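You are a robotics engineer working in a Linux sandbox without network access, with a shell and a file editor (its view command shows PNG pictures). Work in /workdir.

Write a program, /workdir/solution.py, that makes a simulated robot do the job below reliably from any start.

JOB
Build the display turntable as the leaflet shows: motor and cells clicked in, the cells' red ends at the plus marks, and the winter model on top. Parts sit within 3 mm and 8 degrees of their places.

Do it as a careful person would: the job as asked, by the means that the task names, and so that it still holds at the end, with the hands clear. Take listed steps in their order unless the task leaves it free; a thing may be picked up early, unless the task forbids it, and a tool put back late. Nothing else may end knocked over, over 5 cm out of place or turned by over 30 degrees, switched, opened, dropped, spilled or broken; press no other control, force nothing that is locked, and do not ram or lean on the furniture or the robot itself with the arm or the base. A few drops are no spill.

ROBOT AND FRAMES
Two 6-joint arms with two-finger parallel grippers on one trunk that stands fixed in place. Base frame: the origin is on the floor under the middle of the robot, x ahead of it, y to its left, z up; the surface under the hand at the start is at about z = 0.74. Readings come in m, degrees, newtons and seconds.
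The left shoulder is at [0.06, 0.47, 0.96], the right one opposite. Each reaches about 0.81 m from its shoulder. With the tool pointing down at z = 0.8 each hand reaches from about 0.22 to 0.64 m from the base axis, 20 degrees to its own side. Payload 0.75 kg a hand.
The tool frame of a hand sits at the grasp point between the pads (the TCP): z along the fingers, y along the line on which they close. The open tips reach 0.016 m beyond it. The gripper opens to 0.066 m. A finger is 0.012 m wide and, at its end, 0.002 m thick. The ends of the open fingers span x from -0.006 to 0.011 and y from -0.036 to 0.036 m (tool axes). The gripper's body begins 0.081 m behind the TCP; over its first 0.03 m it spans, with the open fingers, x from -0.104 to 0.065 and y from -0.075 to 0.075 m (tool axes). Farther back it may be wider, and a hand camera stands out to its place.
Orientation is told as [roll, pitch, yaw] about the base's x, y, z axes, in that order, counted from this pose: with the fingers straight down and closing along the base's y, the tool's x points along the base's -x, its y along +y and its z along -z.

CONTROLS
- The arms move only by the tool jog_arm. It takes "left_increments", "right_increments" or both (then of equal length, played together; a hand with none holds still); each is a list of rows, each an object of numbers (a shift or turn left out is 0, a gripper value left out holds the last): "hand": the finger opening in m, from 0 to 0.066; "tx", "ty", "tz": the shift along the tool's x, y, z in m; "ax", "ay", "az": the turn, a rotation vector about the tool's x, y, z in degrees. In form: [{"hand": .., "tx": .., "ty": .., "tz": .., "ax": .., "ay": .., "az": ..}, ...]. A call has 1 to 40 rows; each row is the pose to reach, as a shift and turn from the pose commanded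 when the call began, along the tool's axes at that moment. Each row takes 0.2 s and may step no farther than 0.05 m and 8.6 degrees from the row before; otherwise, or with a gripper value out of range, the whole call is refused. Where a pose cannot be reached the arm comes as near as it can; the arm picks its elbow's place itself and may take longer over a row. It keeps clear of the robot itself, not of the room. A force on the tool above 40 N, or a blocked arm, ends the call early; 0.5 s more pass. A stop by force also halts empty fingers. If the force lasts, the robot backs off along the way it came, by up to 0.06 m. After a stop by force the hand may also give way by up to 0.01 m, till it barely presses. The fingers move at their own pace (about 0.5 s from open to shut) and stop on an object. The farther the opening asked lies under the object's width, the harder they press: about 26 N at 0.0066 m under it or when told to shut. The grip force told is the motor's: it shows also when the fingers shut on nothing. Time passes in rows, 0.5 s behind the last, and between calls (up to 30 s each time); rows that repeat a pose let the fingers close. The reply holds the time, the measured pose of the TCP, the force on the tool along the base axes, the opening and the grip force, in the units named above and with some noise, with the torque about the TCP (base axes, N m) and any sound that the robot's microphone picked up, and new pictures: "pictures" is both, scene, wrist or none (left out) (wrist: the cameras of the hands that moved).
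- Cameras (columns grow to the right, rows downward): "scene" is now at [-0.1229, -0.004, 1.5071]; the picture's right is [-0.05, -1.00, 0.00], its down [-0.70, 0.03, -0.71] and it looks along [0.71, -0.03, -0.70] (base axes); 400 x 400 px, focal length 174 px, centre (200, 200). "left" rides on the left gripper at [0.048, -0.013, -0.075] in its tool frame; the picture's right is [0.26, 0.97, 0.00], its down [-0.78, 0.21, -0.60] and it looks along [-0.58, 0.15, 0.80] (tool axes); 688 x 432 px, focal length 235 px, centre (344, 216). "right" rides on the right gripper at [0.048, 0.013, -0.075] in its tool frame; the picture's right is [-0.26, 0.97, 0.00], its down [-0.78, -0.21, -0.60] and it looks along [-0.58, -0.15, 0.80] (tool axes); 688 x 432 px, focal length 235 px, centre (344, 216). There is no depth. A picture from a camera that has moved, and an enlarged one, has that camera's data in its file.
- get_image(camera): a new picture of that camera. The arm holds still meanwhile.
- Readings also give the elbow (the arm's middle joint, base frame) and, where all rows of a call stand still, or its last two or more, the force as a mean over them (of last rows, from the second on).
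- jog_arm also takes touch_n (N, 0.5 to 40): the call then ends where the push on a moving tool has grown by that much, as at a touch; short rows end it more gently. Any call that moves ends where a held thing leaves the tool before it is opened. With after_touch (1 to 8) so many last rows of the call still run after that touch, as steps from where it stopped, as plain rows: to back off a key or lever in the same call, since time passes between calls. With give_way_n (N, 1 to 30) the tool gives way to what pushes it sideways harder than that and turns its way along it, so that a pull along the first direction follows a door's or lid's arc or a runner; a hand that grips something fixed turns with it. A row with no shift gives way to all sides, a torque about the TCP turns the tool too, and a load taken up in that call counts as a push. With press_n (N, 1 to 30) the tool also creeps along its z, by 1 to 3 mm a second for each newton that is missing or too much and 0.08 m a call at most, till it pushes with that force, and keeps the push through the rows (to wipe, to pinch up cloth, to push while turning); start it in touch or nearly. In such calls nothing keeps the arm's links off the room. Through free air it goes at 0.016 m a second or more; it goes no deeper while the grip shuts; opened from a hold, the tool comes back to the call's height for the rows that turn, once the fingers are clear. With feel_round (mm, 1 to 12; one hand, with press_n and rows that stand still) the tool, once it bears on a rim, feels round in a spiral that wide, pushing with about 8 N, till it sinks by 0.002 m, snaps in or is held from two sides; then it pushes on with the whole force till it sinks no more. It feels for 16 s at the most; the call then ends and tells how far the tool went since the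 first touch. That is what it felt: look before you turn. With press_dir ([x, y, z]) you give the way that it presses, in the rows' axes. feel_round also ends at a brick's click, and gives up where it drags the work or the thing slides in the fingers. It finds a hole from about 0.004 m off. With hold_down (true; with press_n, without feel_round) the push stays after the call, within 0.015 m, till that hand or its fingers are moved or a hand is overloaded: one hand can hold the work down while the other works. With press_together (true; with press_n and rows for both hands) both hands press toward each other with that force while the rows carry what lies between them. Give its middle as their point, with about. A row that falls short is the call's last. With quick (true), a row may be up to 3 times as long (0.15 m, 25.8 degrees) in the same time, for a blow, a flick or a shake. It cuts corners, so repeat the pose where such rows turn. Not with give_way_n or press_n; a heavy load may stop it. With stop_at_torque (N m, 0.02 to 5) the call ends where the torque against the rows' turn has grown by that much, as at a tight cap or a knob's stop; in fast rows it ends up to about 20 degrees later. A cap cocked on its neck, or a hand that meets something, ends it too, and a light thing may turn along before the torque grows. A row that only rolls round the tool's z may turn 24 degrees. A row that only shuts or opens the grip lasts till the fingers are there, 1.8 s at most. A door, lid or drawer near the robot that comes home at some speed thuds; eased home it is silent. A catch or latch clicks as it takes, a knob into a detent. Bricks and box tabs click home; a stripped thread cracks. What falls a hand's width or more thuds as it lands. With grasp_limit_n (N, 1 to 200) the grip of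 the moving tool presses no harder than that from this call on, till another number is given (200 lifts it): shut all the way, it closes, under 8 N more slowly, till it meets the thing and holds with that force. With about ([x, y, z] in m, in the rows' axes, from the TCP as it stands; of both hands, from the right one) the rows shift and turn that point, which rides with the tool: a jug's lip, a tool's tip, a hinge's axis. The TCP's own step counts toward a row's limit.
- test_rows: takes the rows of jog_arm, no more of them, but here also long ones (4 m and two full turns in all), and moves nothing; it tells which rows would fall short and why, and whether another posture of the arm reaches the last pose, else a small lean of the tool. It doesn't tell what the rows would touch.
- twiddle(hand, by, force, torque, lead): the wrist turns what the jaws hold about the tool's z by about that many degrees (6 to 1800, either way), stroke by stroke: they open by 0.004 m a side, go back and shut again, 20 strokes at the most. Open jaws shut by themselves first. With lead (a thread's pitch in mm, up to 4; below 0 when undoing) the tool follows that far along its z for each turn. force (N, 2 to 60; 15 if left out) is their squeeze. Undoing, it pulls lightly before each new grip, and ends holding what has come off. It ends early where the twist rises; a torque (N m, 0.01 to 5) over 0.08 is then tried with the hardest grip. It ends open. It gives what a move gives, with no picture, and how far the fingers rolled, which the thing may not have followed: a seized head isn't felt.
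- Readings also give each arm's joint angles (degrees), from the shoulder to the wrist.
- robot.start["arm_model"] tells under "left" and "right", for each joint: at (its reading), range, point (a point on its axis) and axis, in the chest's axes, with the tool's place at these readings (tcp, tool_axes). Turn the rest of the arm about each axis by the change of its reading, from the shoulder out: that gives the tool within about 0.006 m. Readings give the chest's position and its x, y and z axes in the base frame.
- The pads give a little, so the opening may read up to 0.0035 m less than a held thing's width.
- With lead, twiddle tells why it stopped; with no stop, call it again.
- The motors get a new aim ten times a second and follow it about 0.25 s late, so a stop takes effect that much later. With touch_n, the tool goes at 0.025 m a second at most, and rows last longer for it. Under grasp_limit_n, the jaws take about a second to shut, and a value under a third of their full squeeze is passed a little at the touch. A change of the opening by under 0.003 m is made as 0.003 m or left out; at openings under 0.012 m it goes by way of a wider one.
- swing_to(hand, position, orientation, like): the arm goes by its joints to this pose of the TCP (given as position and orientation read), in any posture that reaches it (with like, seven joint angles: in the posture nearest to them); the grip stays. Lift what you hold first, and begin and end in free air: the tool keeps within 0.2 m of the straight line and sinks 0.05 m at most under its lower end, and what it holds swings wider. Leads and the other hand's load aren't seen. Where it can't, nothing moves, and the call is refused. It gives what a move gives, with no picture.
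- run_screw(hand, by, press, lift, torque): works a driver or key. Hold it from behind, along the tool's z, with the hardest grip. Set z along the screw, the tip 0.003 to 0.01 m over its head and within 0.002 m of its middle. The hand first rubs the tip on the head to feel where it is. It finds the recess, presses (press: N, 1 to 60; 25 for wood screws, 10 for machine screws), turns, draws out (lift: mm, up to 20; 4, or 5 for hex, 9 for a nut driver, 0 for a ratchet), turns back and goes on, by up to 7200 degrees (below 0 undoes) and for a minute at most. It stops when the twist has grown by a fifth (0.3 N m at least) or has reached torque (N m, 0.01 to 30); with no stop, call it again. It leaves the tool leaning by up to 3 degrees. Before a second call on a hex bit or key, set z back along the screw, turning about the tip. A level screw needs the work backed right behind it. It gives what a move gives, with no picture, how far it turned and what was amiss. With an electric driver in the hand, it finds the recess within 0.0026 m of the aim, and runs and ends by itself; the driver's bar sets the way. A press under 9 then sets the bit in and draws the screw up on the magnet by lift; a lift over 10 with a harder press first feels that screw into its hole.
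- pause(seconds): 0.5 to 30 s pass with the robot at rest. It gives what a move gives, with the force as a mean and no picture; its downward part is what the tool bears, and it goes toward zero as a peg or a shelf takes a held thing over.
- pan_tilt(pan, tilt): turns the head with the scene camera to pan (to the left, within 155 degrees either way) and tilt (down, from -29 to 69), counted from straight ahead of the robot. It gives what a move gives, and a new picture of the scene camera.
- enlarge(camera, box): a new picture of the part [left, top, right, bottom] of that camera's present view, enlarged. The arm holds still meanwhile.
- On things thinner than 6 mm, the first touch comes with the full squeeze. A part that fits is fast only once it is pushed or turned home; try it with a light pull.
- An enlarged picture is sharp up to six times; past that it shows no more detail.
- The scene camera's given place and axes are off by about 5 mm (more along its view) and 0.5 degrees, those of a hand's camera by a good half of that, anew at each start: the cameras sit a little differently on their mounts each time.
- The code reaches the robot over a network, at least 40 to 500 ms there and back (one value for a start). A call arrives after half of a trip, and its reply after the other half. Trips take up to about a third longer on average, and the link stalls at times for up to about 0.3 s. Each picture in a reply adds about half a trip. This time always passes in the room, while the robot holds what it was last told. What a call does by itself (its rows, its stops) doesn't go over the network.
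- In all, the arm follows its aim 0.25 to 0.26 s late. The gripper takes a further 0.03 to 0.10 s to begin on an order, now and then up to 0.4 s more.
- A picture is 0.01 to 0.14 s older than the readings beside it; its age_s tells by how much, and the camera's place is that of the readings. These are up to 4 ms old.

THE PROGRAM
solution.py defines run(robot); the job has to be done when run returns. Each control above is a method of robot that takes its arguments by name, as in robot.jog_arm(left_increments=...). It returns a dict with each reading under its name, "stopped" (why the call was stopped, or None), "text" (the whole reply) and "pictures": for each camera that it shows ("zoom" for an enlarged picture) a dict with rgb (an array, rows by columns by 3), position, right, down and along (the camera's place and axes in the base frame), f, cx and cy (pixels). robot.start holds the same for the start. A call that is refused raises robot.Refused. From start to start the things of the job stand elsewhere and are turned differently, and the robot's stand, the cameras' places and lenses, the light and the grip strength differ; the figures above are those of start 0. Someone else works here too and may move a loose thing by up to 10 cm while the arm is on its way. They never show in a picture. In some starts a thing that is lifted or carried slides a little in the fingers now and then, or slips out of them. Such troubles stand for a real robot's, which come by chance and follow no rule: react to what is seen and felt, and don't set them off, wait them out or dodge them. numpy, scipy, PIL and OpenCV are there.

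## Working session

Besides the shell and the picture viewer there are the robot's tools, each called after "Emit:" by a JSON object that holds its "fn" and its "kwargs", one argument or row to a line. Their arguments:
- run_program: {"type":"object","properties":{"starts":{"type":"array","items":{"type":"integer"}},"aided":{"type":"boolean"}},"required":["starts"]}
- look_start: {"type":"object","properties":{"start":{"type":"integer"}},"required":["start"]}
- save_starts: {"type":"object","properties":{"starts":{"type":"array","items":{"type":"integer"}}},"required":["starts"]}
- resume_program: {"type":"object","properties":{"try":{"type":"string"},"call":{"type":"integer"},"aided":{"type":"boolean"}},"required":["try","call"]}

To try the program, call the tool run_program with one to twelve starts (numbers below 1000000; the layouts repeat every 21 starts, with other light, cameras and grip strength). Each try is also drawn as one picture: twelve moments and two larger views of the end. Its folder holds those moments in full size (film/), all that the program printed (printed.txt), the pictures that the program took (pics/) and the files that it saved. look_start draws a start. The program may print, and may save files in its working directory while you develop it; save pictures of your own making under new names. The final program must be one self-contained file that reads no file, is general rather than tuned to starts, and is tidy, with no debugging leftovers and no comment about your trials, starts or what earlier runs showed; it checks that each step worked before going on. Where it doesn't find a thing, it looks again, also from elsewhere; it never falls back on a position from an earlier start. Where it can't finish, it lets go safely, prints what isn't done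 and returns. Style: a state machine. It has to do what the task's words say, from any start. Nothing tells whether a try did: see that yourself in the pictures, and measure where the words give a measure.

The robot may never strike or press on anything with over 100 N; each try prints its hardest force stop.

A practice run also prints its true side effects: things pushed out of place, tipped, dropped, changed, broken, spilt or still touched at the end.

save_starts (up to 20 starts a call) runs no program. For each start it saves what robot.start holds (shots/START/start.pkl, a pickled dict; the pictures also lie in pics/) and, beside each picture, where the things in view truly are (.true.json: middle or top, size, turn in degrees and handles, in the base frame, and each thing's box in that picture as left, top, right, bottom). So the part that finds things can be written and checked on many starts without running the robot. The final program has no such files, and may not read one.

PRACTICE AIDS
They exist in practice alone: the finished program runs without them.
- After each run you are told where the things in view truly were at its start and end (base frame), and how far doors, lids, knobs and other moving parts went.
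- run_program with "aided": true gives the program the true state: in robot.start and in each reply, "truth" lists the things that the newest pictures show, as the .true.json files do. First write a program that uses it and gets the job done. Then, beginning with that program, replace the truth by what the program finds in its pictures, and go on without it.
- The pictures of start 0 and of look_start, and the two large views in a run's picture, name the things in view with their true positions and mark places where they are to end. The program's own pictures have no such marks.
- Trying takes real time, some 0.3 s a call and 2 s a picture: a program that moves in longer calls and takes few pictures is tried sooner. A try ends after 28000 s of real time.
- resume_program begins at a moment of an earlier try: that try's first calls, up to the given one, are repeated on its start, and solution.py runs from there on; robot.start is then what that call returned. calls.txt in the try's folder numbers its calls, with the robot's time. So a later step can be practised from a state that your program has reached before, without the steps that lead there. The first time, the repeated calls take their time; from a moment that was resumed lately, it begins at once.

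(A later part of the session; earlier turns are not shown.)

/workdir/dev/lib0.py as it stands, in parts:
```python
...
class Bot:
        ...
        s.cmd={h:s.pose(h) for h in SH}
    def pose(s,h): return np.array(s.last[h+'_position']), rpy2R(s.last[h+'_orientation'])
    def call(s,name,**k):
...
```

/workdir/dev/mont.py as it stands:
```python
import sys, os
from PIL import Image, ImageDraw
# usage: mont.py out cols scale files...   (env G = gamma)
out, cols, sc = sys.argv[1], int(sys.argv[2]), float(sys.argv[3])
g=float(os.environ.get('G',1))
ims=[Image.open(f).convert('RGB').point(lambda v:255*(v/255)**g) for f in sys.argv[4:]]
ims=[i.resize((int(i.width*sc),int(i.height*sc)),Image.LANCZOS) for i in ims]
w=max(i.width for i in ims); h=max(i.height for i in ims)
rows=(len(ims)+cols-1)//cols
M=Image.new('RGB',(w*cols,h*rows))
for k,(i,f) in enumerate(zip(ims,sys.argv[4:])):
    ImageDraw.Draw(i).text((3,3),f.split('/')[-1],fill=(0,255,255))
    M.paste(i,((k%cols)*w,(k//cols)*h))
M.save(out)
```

View /tmp/m.png

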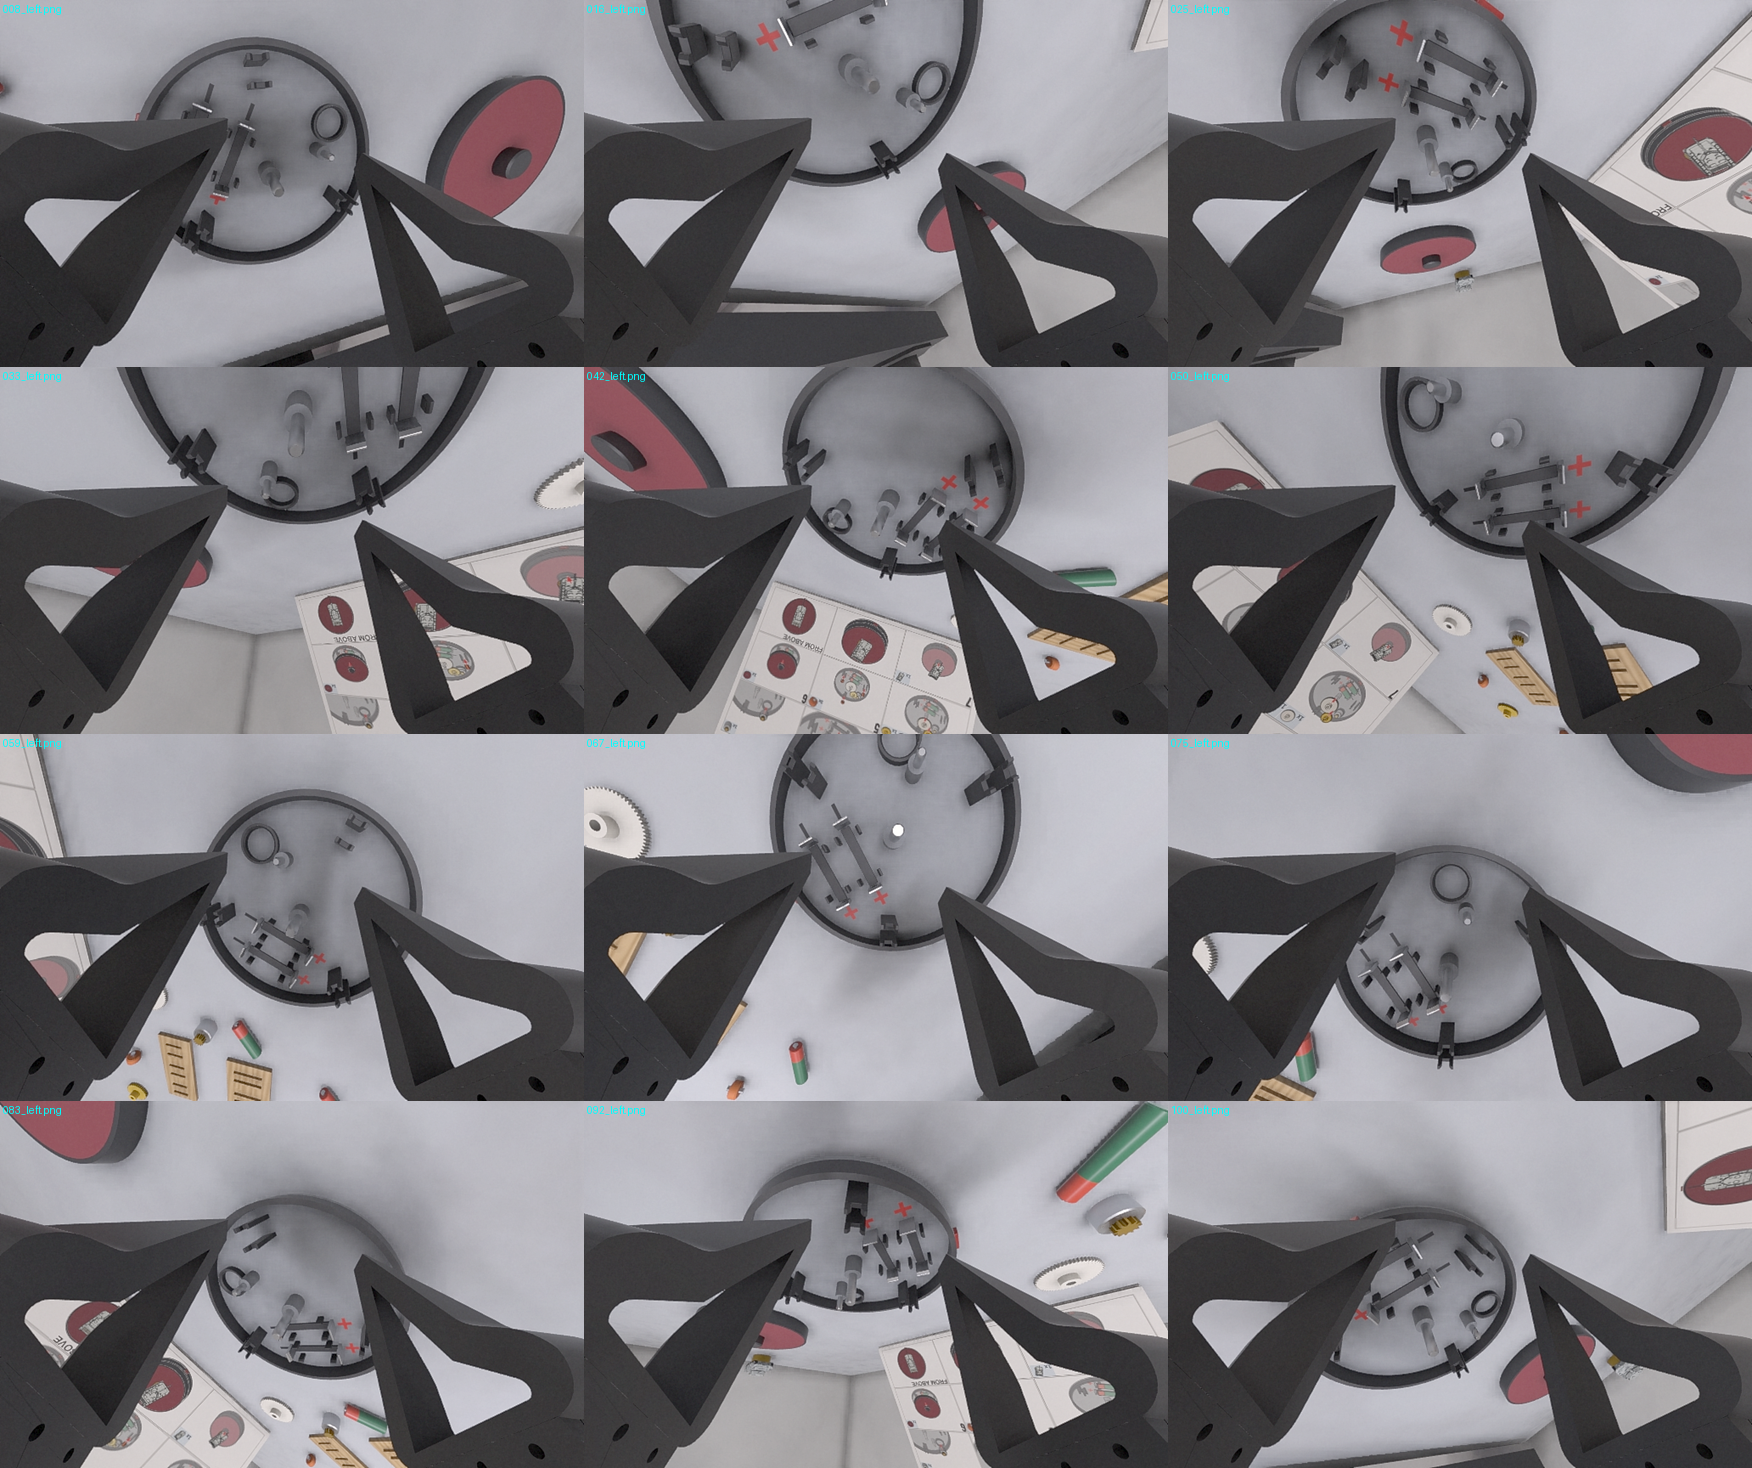

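```bash
cd /workdir; cat > dev/vis0.py <<'EOF'
import numpy as np, cv2, pickle, json
from scipy.spatial.transform import Rotation as Rot
from scipy.spatial import ConvexHull
def rv(v): return Rot.from_rotvec(v).as_matrix()
def vr(R): return Rot.from_matrix(R).as_rotvec()
def Tm(R=np.eye(3),p=(0,0,0)):
    T=np.eye(4); T[:3,:3]=R; T[:3,3]=p; return T
def inv(T): return Tm(T[:3,:3].T,-T[:3,:3].T@T[:3,3])
def app(T,P): return np.asarray(P)@T[:3,:3].T+T[:3,3]
def Rz(a): return rv([0,0,np.radians(a)])
def camT(pic):
    R=np.array([pic['right'],pic['down'],pic['along']]).T
    return Tm(Rot.from_matrix(R).as_matrix(),pic['position'])
def proj(pic,P): return P[...,:2]/P[...,2:]*pic['f']+[pic['cx']-.5,pic['cy']-.5]
MATS=['table','dark','floor','post','steel','red','green','orange','yellow','white','brass','can','felt','bed','finger']
COL=np.array([(165,165,170),(28,28,30),(105,106,110),(80,80,84),(120,120,120),(150,35,30),(35,85,50),(160,70,25),(170,130,25),(165,160,150),(110,80,20),(110,110,112),(125,40,45),(55,55,58),(22,22,22)],float)
M={n:i for i,n in enumerate(MATS)}
class Mesh:
    def __init__(s): s.V=[]; s.F=[]; s.mat=[]; s.tag=[]
    def add(s,V,F,mats,T=None,tag=''):
        V=np.asarray(V,float)*1e-3
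        if T is not None: V=app(T,V)
        o=len(s.V); s.V+=list(V)
        for i,f in enumerate(F):
            s.F.append(np.array(f)+o); s.mat.append(M[mats if isinstance(mats,str) else mats[i]]); s.tag.append(tag)
        return s
    def lathe(s,prof,mats,n=32,T=None,tag=''):
        # prof: (r,z) bottom to top along the outside; closed ring if all r>0
        a=2*np.pi*np.arange(n)/n; k=2/(1+np.cos(np.pi/n))
        solid=prof[0][0]==0
        pr=prof[1:-1] if solid else prof
        V=[(r*k*np.cos(t),r*k*np.sin(t),z) for r,z in pr for t in a]
        F=[];mm=[]; ms=[mats]*len(prof) if isinstance(mats,str) else mats
        if solid: F.append(list(range(n))[::-1]); mm.append(ms[0])
        for j in range(len(pr)-(1 if solid else 0)):
            j2=(j+1)%len(pr)
            for i in range(n):
                i2=(i+1)%n; F.append([j*n+i,j*n+i2,j2*n+i2,j2*n+i]); mm.append(ms[j+solid])
        if solid: F.append([(len(pr)-1)*n+i for i in range(n)]); mm.append(ms[len(pr)])
        return s.add(V,F,mm,T,tag)
    def prism(s,poly,z0,z1,mat,T=None,tag=''):
        n=len(poly); V=[(x,y,z) for z in (z0,z1) for x,y in poly]
        F=[list(range(n))[::-1],list(range(n,2*n))]+[[i,(i+1)%n,n+(i+1)%n,n+i] for i in range(n)]
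        return s.add(V,F,mat,T,tag)
    def done(s,like=None):
        s.V=np.array(s.V); s.mat=np.array(s.mat)
        if like is not None:
            s.E=like.E; return s
        N=np.array([np.cross(s.V[f],s.V[np.roll(f,-1)]).sum(0) for f in s.F]); s.N=N/np.maximum(np.linalg.norm(N,axis=1),1e-15)[:,None]
        s.P=np.array([s.V[f[0]] for f in s.F])
        d={}
        for i,f in enumerate(s.F):
            for a,b in zip(f,np.roll(f,-1)): d[a,b]=i
        s.E=np.array([(a,b,i,d[b,a]) for (a,b),i in d.items() if a<b])
        return s
def box(x0,x1,y0,y1): return [(x0,y0),(x1,y0),(x1,y1),(x0,y1)]
def render(pic,bodies):
    H,W=pic['rgb'].shape[:2]
    iz=np.zeros((H,W),np.float32); mat=np.zeros((H,W),np.int8); who=np.full((H,W),-1,np.int8); shade=np.ones((H,W),np.float32)
    xs=((np.arange(W)+.5-pic['cx'])/pic['f']).astype(np.float32); ys=((np.arange(H)+.5-pic['cy'])/pic['f']).astype(np.float32)
    for b,(m,T) in enumerate(bodies):
        V=app(T,m.V); N=m.N@T[:3,:3].T; D=(N*app(T,m.P)).sum(1)
        ok=V[:,2]>.004; uv=proj(pic,np.where(ok[:,None],V,1.)); uv=np.clip(uv,-2e4,2e4)
        for i in np.flatnonzero(D<-1e-5):
            f=m.F[i]
            if not ok[f].all(): continue
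            p=uv[f]; x0,y0=np.maximum(np.floor(p.min(0)),0).astype(int); x1,y1=np.minimum(np.ceil(p.max(0))+1,(W,H)).astype(int)
            if x1<=x0 or y1<=y0: continue
            k=np.zeros((y1-y0,x1-x0),np.uint8); cv2.fillPoly(k,[np.round((p-(x0,y0))*16).astype(np.int32)],1,shift=4)
            z=(N[i,0]*xs[None,x0:x1]+N[i,1]*ys[y0:y1,None]+N[i,2])/D[i]
            z=np.clip(z,1/V[f,2].max(),1/V[f,2].min())
            k=(k>0)&(z>iz[y0:y1,x0:x1])
            iz[y0:y1,x0:x1][k]=z[k]; mat[y0:y1,x0:x1][k]=m.mat[i]; who[y0:y1,x0:x1][k]=b; shade[y0:y1,x0:x1][k]=.75+.35*m.N[i,2]+.15*m.N[i,0]
    return iz,mat,who,shade
def edges(pic,bodies,b,maps=None,step=4.,contrast=25,crease=None):
    iz,mat,who,_=maps or render(pic,bodies)
    H,W=iz.shape; m,T=bodies[b]
    V=app(T,m.V); front=((m.N@T[:3,:3].T)*app(T,m.P)).sum(1)<0
    fa,fb=front[m.E[:,2]],front[m.E[:,3]]
    sel=(fa!=fb)|(fa&(m.mat[m.E[:,2]]!=m.mat[m.E[:,3]]))
    if crease: sel|=fa&fb&((m.N[m.E[:,2]]*m.N[m.E[:,3]]).sum(1)<crease)
    sel&=(V[m.E[:,0],2]>.004)&(V[m.E[:,1],2]>.004)
    E=m.E[sel]; a,c=proj(pic,V[E[:,0]]),proj(pic,V[E[:,1]]); L=np.minimum(np.linalg.norm(c-a,axis=1),3000)
    cum=np.r_[0,np.cumsum(L)]; sN=np.arange(step/2,cum[-1],step); e=np.searchsorted(cum,sN)-1; t=(sN-cum[e])/L[e]
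    E=E[e]; P=V[E[:,0]]*(1-t[:,None])+V[E[:,1]]*t[:,None]
    uv=proj(pic,P); d=(c-a)[e]; d/=np.linalg.norm(d,axis=1)[:,None]; n=np.c_[-d[:,1],d[:,0]]
    ok=(uv[:,0]>4)&(uv[:,0]<W-5)&(uv[:,1]>4)&(uv[:,1]<H-5)
    E,t,P,uv,n=E[ok],t[ok],P[ok],uv[ok],n[ok]
    def at(A,o): q=np.round(uv+o*n).astype(int); return A[q[:,1],q[:,0]]
    far=np.minimum(at(iz,1.5),at(iz,-1.5)); near=np.maximum(at(iz,1.5),at(iz,-1.5))
    tol=.0005+2.5*P[:,2]/pic['f']
    vis=(far*(P[:,2]-tol)<1)&((near*(P[:,2]-3*tol)<1))
    ma,mb=at(mat,-1.6),at(mat,1.6)
    own=np.where(front[E[:,2]],m.mat[E[:,2]],m.mat[E[:,3]])
    vis&=((ma==own)&(at(who,-1.6)==b))|((mb==own)&(at(who,1.6)==b))
    dc=COL[mb]-COL[ma]
    if crease is None: vis&=(np.linalg.norm(dc,axis=1)>contrast)&(ma==at(mat,-2.8))&(mb==at(mat,2.8))
    return dict(v0=E[vis,0],v1=E[vis,1],t=t[vis],uv=uv[vis],n=n[vis],dc=dc[vis],f=np.where(front[E[:,2]],E[:,2],E[:,3])[vis],ma=ma[vis],mb=mb[vis])
def points(m,e): return m.V[e['v0']]*(1-e['t'][:,None])+m.V[e['v1']]*e['t'][:,None]
def measure(img,uv,n,dc,R):
    o=np.arange(-R-1,R+1.01,.5); tn=np.c_[n[:,1],-n[:,0]]
    pr=0
    for k in (-1,0,1):
        q=(uv[:,None]+o[None,:,None]*n[:,None]+k*tn[:,None]).astype(np.float32)
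        pr=pr+cv2.remap(img,q[...,0],q[...,1],cv2.INTER_LINEAR,borderMode=cv2.BORDER_REPLICATE)/3
    pr=(pr*(dc/np.linalg.norm(dc,axis=1)[:,None])[:,None]).sum(2)
    g=(pr[:,2:]-pr[:,:-2]); o=o[1:-1]
    sc=g*np.exp(-.5*(o/R)**2)
    pk=(g[:,1:-1]>=g[:,:-2])&(g[:,1:-1]>=g[:,2:])
    i=np.argmax(np.where(pk,sc[:,1:-1],-1e9),1)+1; r=np.arange(len(i))
    a,b,c=g[r,i-1],g[r,i],g[r,i+1]
    return o[i]+.25*(a-c)/np.minimum(a-2*b+c,-1e-6),np.where(pk[r,i-1],b,0)
def prep(pic): return cv2.GaussianBlur(pic['rgb'].astype(np.float32),(0,0),.7)
def overlay(pic,bodies,g=.6,sc=2,which=None,crease=.85):
    im=(255*(pic['rgb']/255.)**g).astype(np.uint8); im=cv2.resize(im,None,fx=sc,fy=sc,interpolation=cv2.INTER_CUBIC)
    maps=render(pic,bodies)
    for b in (range(len(bodies)) if which is None else which):
        e=edges(pic,bodies,b,maps,step=2.5,crease=crease)
        for u in e['uv']: cv2.circle(im,tuple(np.round(((u+.5)*sc-.5)*8).astype(int)),6,(0,255,0) if b%2==0 else (255,255,0),-1,cv2.LINE_AA,3)
    return im
def save(name,ims,cols=2):
    h=max(i.shape[0] for i in ims); w=max(i.shape[1] for i in ims); rows=-(-len(ims)//cols)
    A=np.zeros((h*rows,w*cols,3),np.uint8)
    for k,i in enumerate(ims): A[k//cols*h:k//cols*h+i.shape[0],k%cols*w:k%cols*w+i.shape[1]]=i
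    cv2.imwrite(name,A[...,::-1])
EOF
cat > dev/basemodel.py <<'EOF'
from vis0 import *
P0=dict(floor=4.,ro=92.,ri=87.,rh=16.,sr=7.,sh=23.,shaft=3.5,stop=56.,sch=1.2,schh=2.5,px=-34.,py=34.,pr=5.,ph=23.,pshaft=2.5,ptop=39.,pch=1.,pchh=2.,
 mx=-56.,my=33.,mro=16.,mri=12.6,mh=11.,mch=1.5,fr=72.,fgap=5.5,ft=4.,fw=8.,ftop=36.,fslot=3.,fbot=29.,fch=2.,fchh=3.,y1=-30.,y2=-58.,bl=24.5,bw=3.5,bh=6.,
 cx=17.,cl=2.5,cy0=7.5,cy1=10.,ch=13.,cch=1.5,cchh=2.5,ex0=26.,et=1.2,ew=6.,eh=13.,ex1=29.,eh1=19.,ew1=6.,plx=37.5,pll=6.,plw=1.5,mix=-38.,mil=6.,miw=1.25,sww=9.,swy=94.,swz0=5.,swz1=12.)
XZ=Tm(np.array([[1,0,0],[0,0,-1],[0,1,0]]))   # prism drawn in (x,z), extruded along -y
YZ=Tm(np.array([[0,0,1],[1,0,0],[0,1,0]]))    # prism drawn in (y,z), extruded along x
def at(x,y,yaw=0): return Tm(Rz(yaw),(x*1e-3,y*1e-3,0))
def base(P,like=None):
    p=type('P',(),P); m=Mesh(); f=p.floor
    m.lathe([(0,0),(p.ri+1,0),(p.ri+1,f),(0,f)],'floor',48,tag='floor')
    m.lathe([(p.ro,0),(p.ro,p.rh),(p.ri,p.rh),(p.ri,f),(p.ri,0)],['dark','dark','dark','floor','dark'],96,tag='rim')
    m.lathe([(0,f),(p.sr,f),(p.sr,p.sh),(0,p.sh)],['post','post','floor'],tag='sh')
    m.lathe([(0,p.sh),(p.shaft,p.sh),(p.shaft,p.stop-p.schh),(p.shaft-p.sch,p.stop),(0,p.stop)],'steel',24,tag='shaft')
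    m.lathe([(0,f),(p.pr,f),(p.pr,p.ph),(0,p.ph)],['post','post','floor'],T=at(p.px,p.py),tag='psh')
    m.lathe([(0,p.ph),(p.pshaft,p.ph),(p.pshaft,p.ptop-p.pchh),(p.pshaft-p.pch,p.ptop),(0,p.ptop)],'steel',24,T=at(p.px,p.py),tag='pshaft')
    m.lathe([(p.mro,f),(p.mro,p.mh),(p.mri+p.mch,p.mh),(p.mri,p.mh-p.mch),(p.mri,f)],'dark',48,T=at(p.mx,p.my),tag='ring')
    prof=[(-p.fw,f),(p.fw,f),(p.fw,p.ftop),(p.fslot+p.fch,p.ftop),(p.fslot,p.ftop-p.fchh),(p.fslot,p.fbot),(-p.fslot,p.fbot),(-p.fslot,p.ftop-p.fchh),(-p.fslot-p.fch,p.ftop),(-p.fw,p.ftop)]
    for a in (90,210,330):
        m.prism(prof,p.fr+p.fgap,p.fr+p.fgap+p.ft,'dark',at(0,0,a)@YZ,'fork'); m.prism(prof,p.fr-p.fgap-p.ft,p.fr-p.fgap,'dark',at(0,0,a)@YZ,'fork')
    for y in (p.y1,p.y2):
        m.prism(box(-p.bl,p.bl,-p.bw,p.bw),f,p.bh,'bed',at(0,y),'bed')
        for a in (0,180):
            for x in (-p.cx,p.cx):
                m.prism([(p.cy0,f),(p.cy1,f),(p.cy1,p.ch),(p.cy0+p.cch,p.ch),(p.cy0,p.ch-p.cchh)],x-p.cl,x+p.cl,'dark',at(0,y,a)@YZ,'clip')
            m.prism([(p.ex0,f),(p.ex0+p.et,f),(p.ex0+p.et,p.eh),(p.ex1+p.et,p.eh1-.5),(p.ex1,p.eh1),(p.ex0,p.eh)],-p.ew,p.ew,'steel',at(0,y,a)@XZ,'end')
        l,w=p.pll,p.plw
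        m.prism([(l,-w),(l,w),(w,w),(w,l),(-w,l),(-w,w),(-l,w),(-l,-w),(-w,-w),(-w,-l),(w,-l),(w,-w)],f,f+.15,'red',at(p.plx,y),'plus')
        m.prism(box(-p.mil,p.mil,-p.miw,p.miw),f,f+.15,'bed',at(p.mix,y),'minus')
    m.prism(box(-p.sww,p.sww,-p.swy,-90.5),p.swz0,p.swz1,'red',tag='switch')
    return m.done(like)
def load_views(run,hand='left'):
    log=pickle.load(open(f'/workdir/runs/{run}/log.pkl','rb')); G=[]
    for name,k,r,cmd in log:
        if name=='get_image': G.append(dict(pics=[r['pictures'][k['camera']]],r=r,hand=k['camera']))
        elif name=='enlarge' and G: G[-1]['pics'].append(r['pictures']['zoom'])
        if 'left_position' in r and G and name=='get_image': G[-1]['r']=r
    return G
EOF
cat > /tmp/a.py <<'EOF'
import sys,time; sys.path.insert(0,'/workdir/dev')
from basemodel import *
G=load_views('006_start19')
print(G[0]['r'].keys())
m=base(P0); TB=Tm(Rz(156),(.449,.013,.74))@Tm(p=(0,.001,0))
ims=[]
for g in G[:12:3]:
    t=time.time()
    ims.append(overlay(g['pics'][0],[(m,inv(camT(g['pics'][0]))@TB)],sc=1)); print(time.time()-t)
save('/tmp/m.png',ims)
EOF
python3 /tmp/a.py
```

```text
dict_keys(['stopped', 'text', 'taken', 'truth', 'pictures'])
0.0713043212890625
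0.0506131649017334
0.05537557601928711
0.048714637756347656
```

View /tmp/m.png

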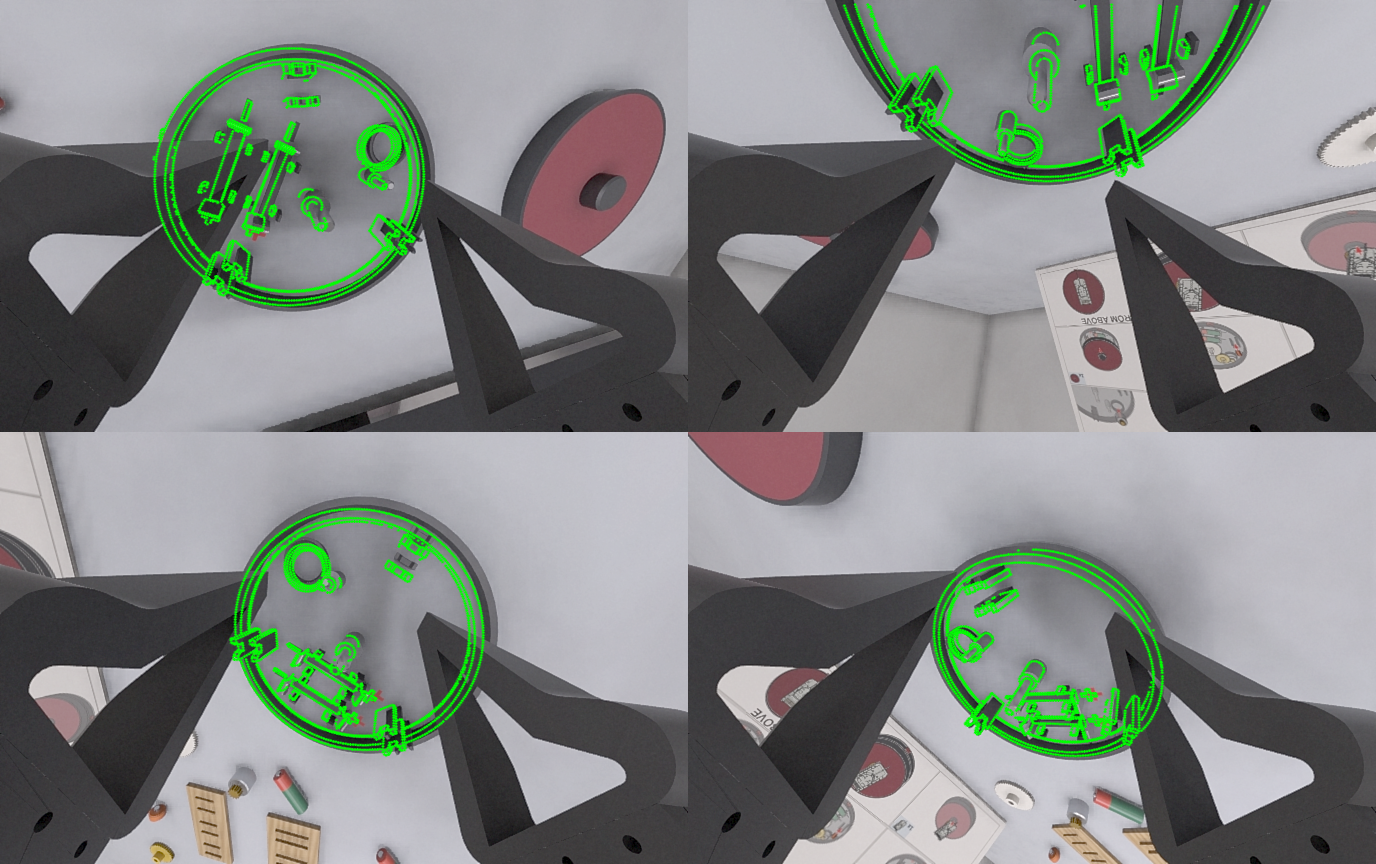

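```bash
cd /workdir; cat > dev/fitbase.py <<'EOF'
import sys,time; sys.path.insert(0,'/workdir/dev')
from basemodel import *
np.set_printoptions(suppress=True,linewidth=200,precision=2)
G=load_views('006_start19')[:12]
mx=np.max([g['pics'][0]['rgb'].mean(2) for g in G],0)
fm=cv2.dilate(cv2.morphologyEx((mx<55).astype(np.uint8),cv2.MORPH_OPEN,np.ones((3,3))),np.ones((7,7)))
def free(pic,uv):
    p0=G[0]['pics'][0]; q=(uv+.5-[pic['cx'],pic['cy']])/pic['f']*p0['f']+[p0['cx'],p0['cy']]
    q=np.clip(q.astype(int),0,[687,431]); return fm[q[:,1],q[:,0]]==0
def collect(pic,m,T,R,crease=None):
    e=edges(pic,[(m,T)],0,step=3,crease=crease)
    ok=free(pic,e['uv']); e={k:v[ok] for k,v in e.items()}
    if len(e['uv'])<5: return None
    if 'img' not in pic: pic['img']=prep(pic)
    if crease:
        weak=np.linalg.norm(e['dc'],axis=1)<25
        e['dc'][weak]=1
    d,g=measure(pic['img'],e['uv'],e['n'],e['dc'],R)
    if crease:
        d2,g2=measure(pic['img'],e['uv'],e['n'],-e['dc'],R); sw=weak&(g2>g); d[sw]=d2[sw]; g[sw]=g2[sw]
    e['q']=e['uv']+d[:,None]*e['n']; e['w']=np.clip((g-3)/15,0,1); e['pic']=pic
    return e
def res(e,m,T): return ((proj(e['pic'],app(T,points(m,e)))-e['q'])*e['n']).sum(1)
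def dT(x): return Tm(rv(x[:3]),x[3:6])
def posefit(pics,m,T,Rs):
    for R in Rs:
        es=[e for e in (collect(p,m,T,R) for p in pics) if e]
        w0=np.concatenate([e['w'] for e in es])
        for it in range(4):
            f=lambda x:np.concatenate([res(e,m,T@dT(x)) for e in es])
            r=f(np.zeros(6)); J=np.array([(f(np.eye(6)[i]*1e-5)-r)/1e-5 for i in range(6)]).T
            w=w0/(1+(r/(R*.25))**2)
            T=T@dT(-np.linalg.solve(J.T@(J*w[:,None]),J.T@(w*r)))
    return T,np.median(np.abs(r))
if __name__=='__main__':
    import os
    P=dict(P0); TB=Tm(Rz(156),(.449,.013,.74))@Tm(p=(0,.001,0))
    if os.path.exists('/tmp/bfit.pkl'):
        P1,Ts=pickle.load(open('/tmp/bfit.pkl','rb')); P.update(P1)
        for a in sys.argv[2:]: k,v=a.split('='); P[k]=float(v)
    else:
        m=base(P); Ts=[]
        for g in G:
            T,s=posefit(g['pics'][:1],m,inv(camT(g['pics'][0]))@TB,[16,12,8,6,4,3]); Ts.append(T); print(s)
    fixed={'ro','ew1'}
    keys=[k for k in P if k not in fixed]
    for R in eval(sys.argv[1]):
        m=base(P); dV=[]
        for k in keys:
            Q=dict(P); Q[k]+=.01; dV.append((base(Q,m).V-m.V)/.01)
        dV=np.array(dV)
        ES=[[e for e in (collect(p,m,T,R if j else max(2,R/3),crease=.85 if (R<=4 and j) else None) for j,p in enumerate(g['pics'])) if e] for g,T in zip(G,Ts)]
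        x=np.zeros(len(keys)); V0=m.V.copy()
        for it in range(5):
            n=len(keys)+6*len(G); A=np.zeros((n,n)); b=np.zeros(n); allr=[]
            for vi,(es,T) in enumerate(zip(ES,Ts)):
                for e in es:
                    X=points(m,e); Pc=app(T,X); f=e['pic']['f']; r=res(e,m,T)
                    gc=np.c_[e['n'][:,0],e['n'][:,1],-(e['n']*Pc[:,:2]).sum(1)/Pc[:,2]]*f/Pc[:,2:]; gm=gc@T[:3,:3]
                    Jp=((dV[:,e['v0']]*(1-e['t'])[None,:,None]+dV[:,e['v1']]*e['t'][None,:,None])*gm[None]).sum(2).T
                    J=np.c_[Jp,np.cross(X,gm),gm]; w=e['w']/(1+(r/(R*.2))**2); idx=np.r_[np.arange(len(keys)),len(keys)+6*vi+np.arange(6)]
                    A[np.ix_(idx,idx)]+=J.T@(J*w[:,None]); b[idx]+=J.T@(w*r); allr.append(r[e['w']>.5])
            A[np.arange(len(keys)),np.arange(len(keys))]+=30
            dx=-np.linalg.solve(A,b); x+=dx[:len(keys)]; m.V=V0+np.tensordot(x,dV,1)
            Ts=[T@dT(dx[len(keys)+6*i:][:6]) for i,T in enumerate(Ts)]
        for k,v in zip(keys,x): P[k]+=v
        print(R,'median',np.median(np.abs(np.concatenate(allr))))
    sd=np.sqrt(np.diag(np.linalg.inv(A)))
    print({k:round(float(P[k]),2) for k in P})
    pickle.dump((P,Ts),open('/tmp/bfit.pkl','wb'))
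    for g,T in zip(G,Ts):
        C=camT(g['pics'][0]); Ct=TB@inv(T); print('true-read cam: mm',(Ct[:3,3]-C[:3,3])*1e3,'deg',np.degrees(vr(Ct[:3,:3]@C[:3,:3].T)))
    m=base(P)
    save('/tmp/m.png',[overlay(G[i]['pics'][j],[(m,Ts[i])],sc=1.3) for i,j in ((1,1),(3,2),(5,2),(10,2),(7,1),(2,2))])
EOF
rm -f /tmp/bfit.pkl; time python3 dev/fitbase.py "[14,12,10,8,8,6,6,4,4,3,3]"
```

```text
0.5696930177877709
0.4561145620335559
0.7968790730115585
0.48289883138354694
0.7595220763727735
0.5044761153936989
0.6351727540328156
0.5379510839414257
0.7806632648528469
0.6674469625412579
0.8147902562626651
0.6208841715455862
14 median 0.2378266990664346
12 median 0.2061859609382992
10 median 0.19804070006322252
8 median 0.20315800958111968
8 median 0.19894024708492608
6 median 0.18845693328063606
6 median 0.19726596044570238
4 median 0.230320918075679
4 median 0.23202080983478862
3 median 0.22431940774087875
3 median 0.2234580492757917
{'floor': 0.02, 'ro': 92.0, 'ri': 87.96, 'rh': 13.83, 'sr': 8.0, 'sh': 17.98, 'shaft': 3.99, 'stop': 50.43, 'sch': 5.87, 'schh': 3.69, 'px': -33.26, 'py': 33.2, 'pr': 6.03, 'ph': 17.94, 'pshaft': 3.0, 'ptop': 33.01, 'pch': 1.09, 'pchh': 2.23, 'mx': -57.23, 'my': 33.23, 'mro': 15.48, 'mri': 12.32, 'mh': 6.88, 'mch': 1.38, 'fr': 72.05, 'fgap': 5.67, 'ft': 3.27, 'fw': 6.44, 'ftop': 30.83, 'fslot': 2.9, 'fbot': 24.33, 'fch': 1.71, 'fchh': 2.46, 'y1': -30.0, 'y2': -60.04, 'bl': 25.2, 'bw': 4.05, 'bh': 1.23, 'cx': 18.03, 'cl': 2.91, 'cy0': 7.65, 'cy1': 10.55, 'ch': 10.72, 'cch': 1.44, 'cchh': 2.02, 'ex0': 25.75, 'et': 0.87, 'ew': 5.77, 'eh': 10.99, 'ex1': 27.79, 'eh1': 14.34, 'ew1': 6.0, 'plx': 38.0, 'pll': 6.47, 'plw': 1.58, 'mix': -38.05, 'mil': 6.47, 'miw': 1.56, 'sww': 8.8, 'swy': 94.44, 'swz0': 2.22, 'swz1': 9.46}
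true-read cam: mm [ -0.5    1.05 -10.86] deg [ 0.45 -0.15 -1.53]
true-read cam: mm [ 0.67 -1.5  -9.73] deg [ 0.72 -0.11 -1.45]
true-read cam: mm [ 2.69 -1.52 -8.93] deg [ 0.73  0.11 -1.4 ]
true-read cam: mm [ 5.61 -0.63 -8.13] deg [ 0.72  0.35 -1.54]
true-read cam: mm [ 5.95  2.24 -8.81] deg [ 0.48  0.29 -1.5 ]
true-read cam: mm [ 5.23  4.86 -9.67] deg [ 0.17  0.35 -1.58]
true-read cam: mm [  2.8    5.18 -11.01] deg [ 0.08  0.07 -1.61]
true-read cam: mm [  0.28   4.15 -11.32] deg [ 0.31 -0.1  -1.49]
true-read cam: mm [  1.29   3.63 -11.6 ] deg [ 0.26  0.   -1.68]
true-read cam: mm [  5.58   4.15 -10.04] deg [ 0.4   0.19 -1.6 ]
true-read cam: mm [ 4.34 -0.34 -8.24] deg [ 0.65  0.21 -1.33]
true-read cam: mm [  0.1   -0.5  -10.48] deg [ 0.49 -0.01 -1.41]
real	0m29.944s
user	0m38.957s
sys	0m0.372s
```

View /tmp/m.png

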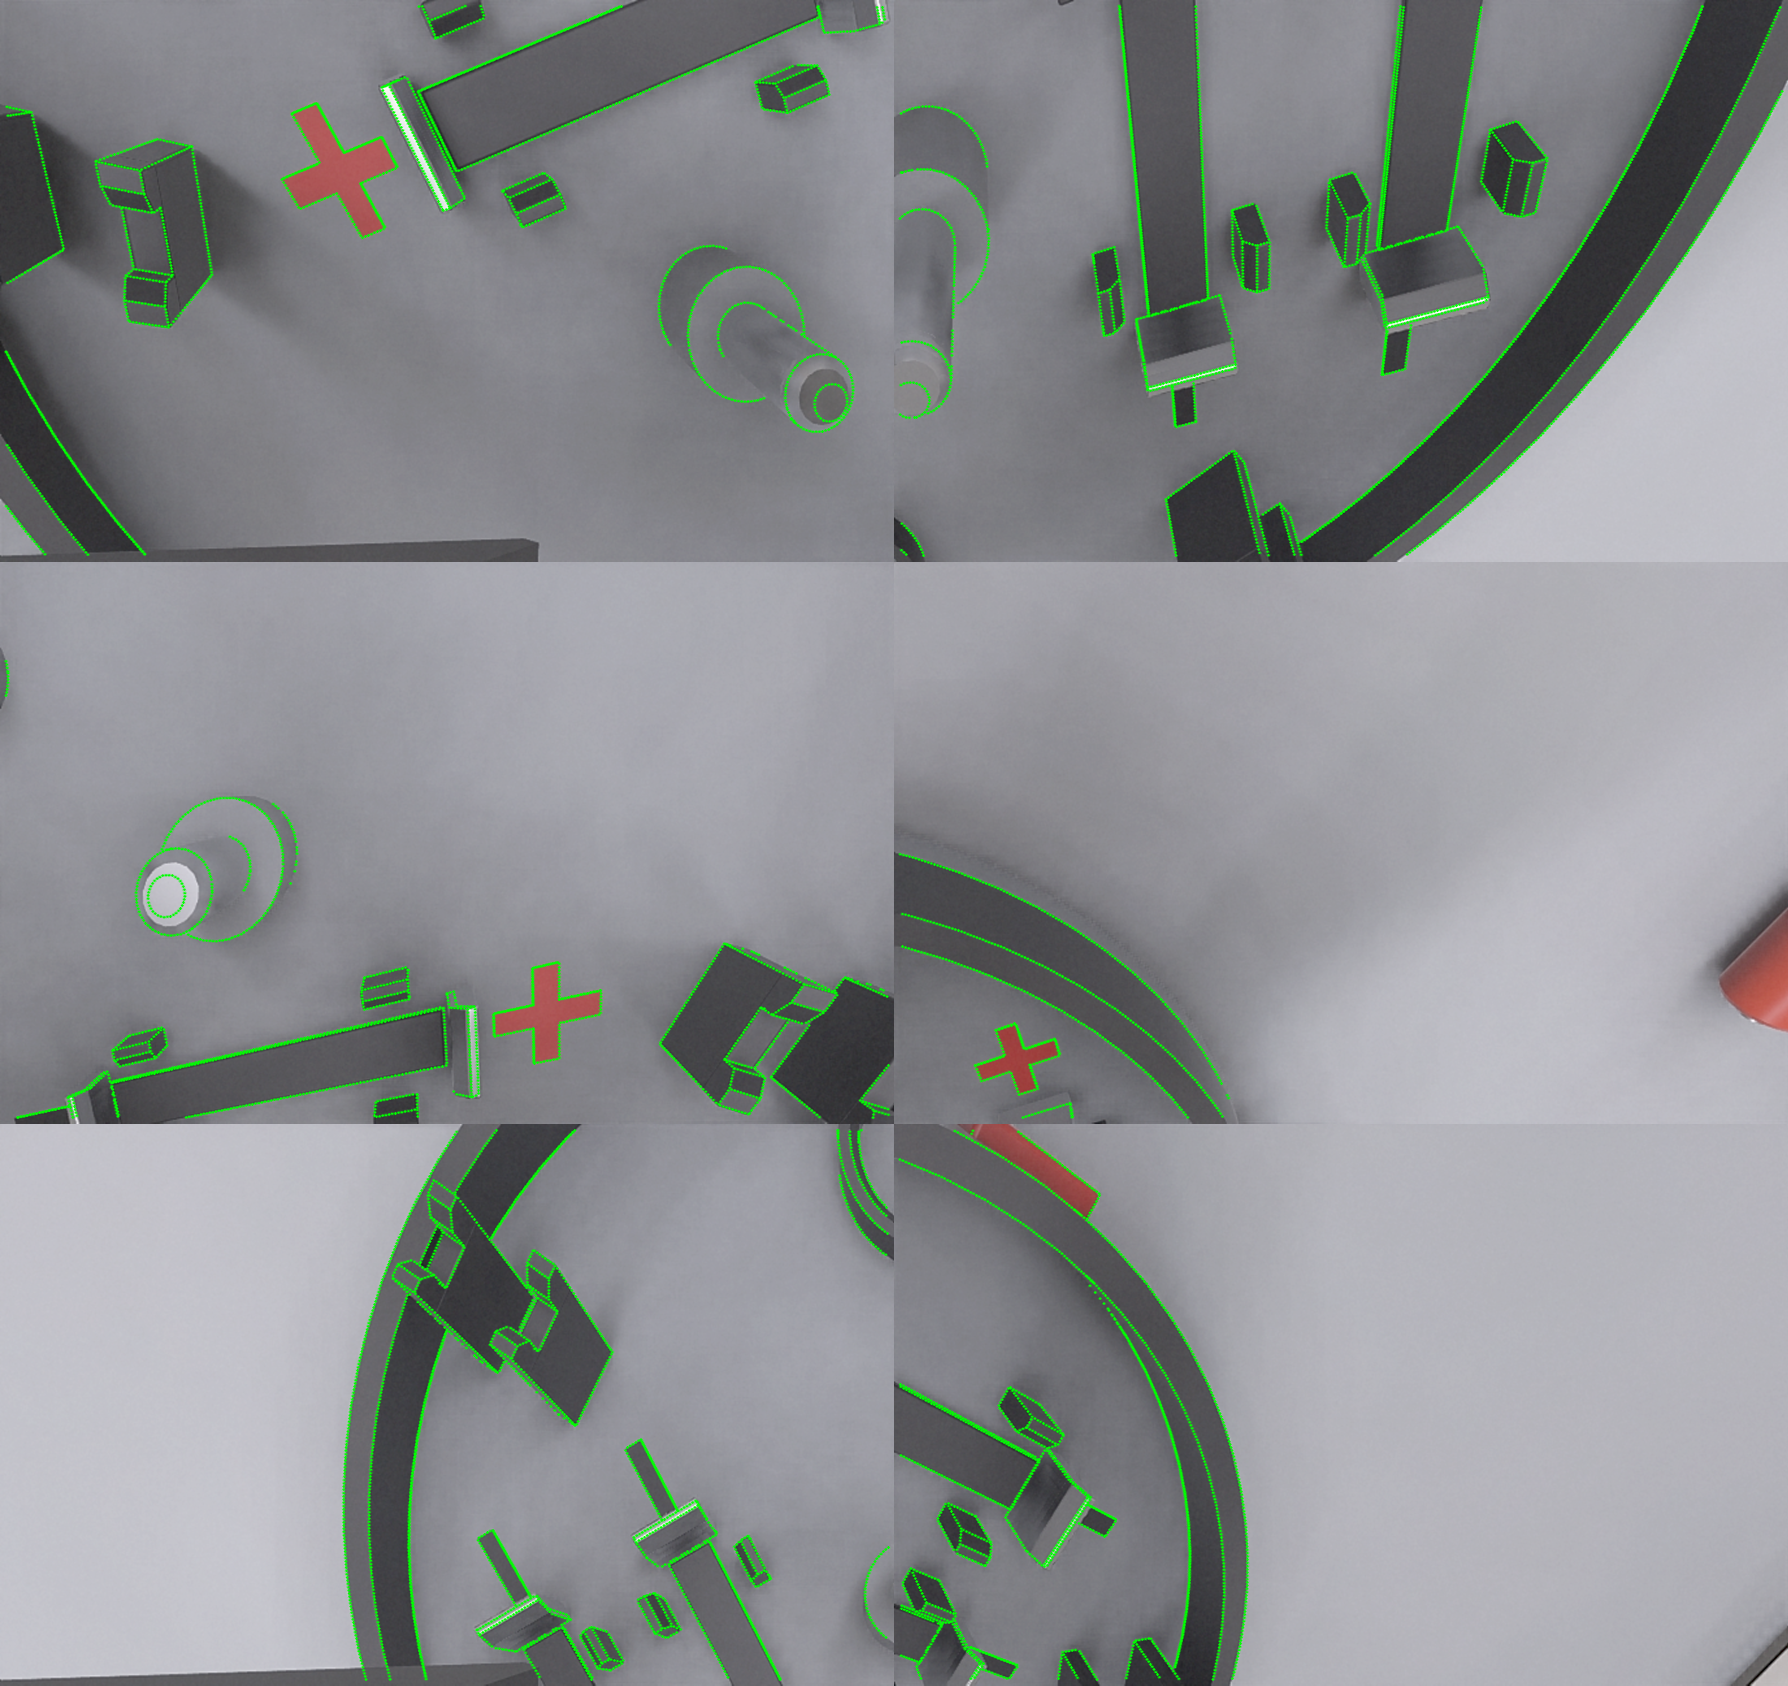

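```bash
cd /workdir/runs/006_start19; G=0.45 python3 ../../dev/mont.py /tmp/m.png 2 1.2 pics/108_left.png pics/109_zoom.png pics/115_left.png pics/116_zoom.png pics/122_left.png pics/123_zoom.png
```

```text
(no output)
```

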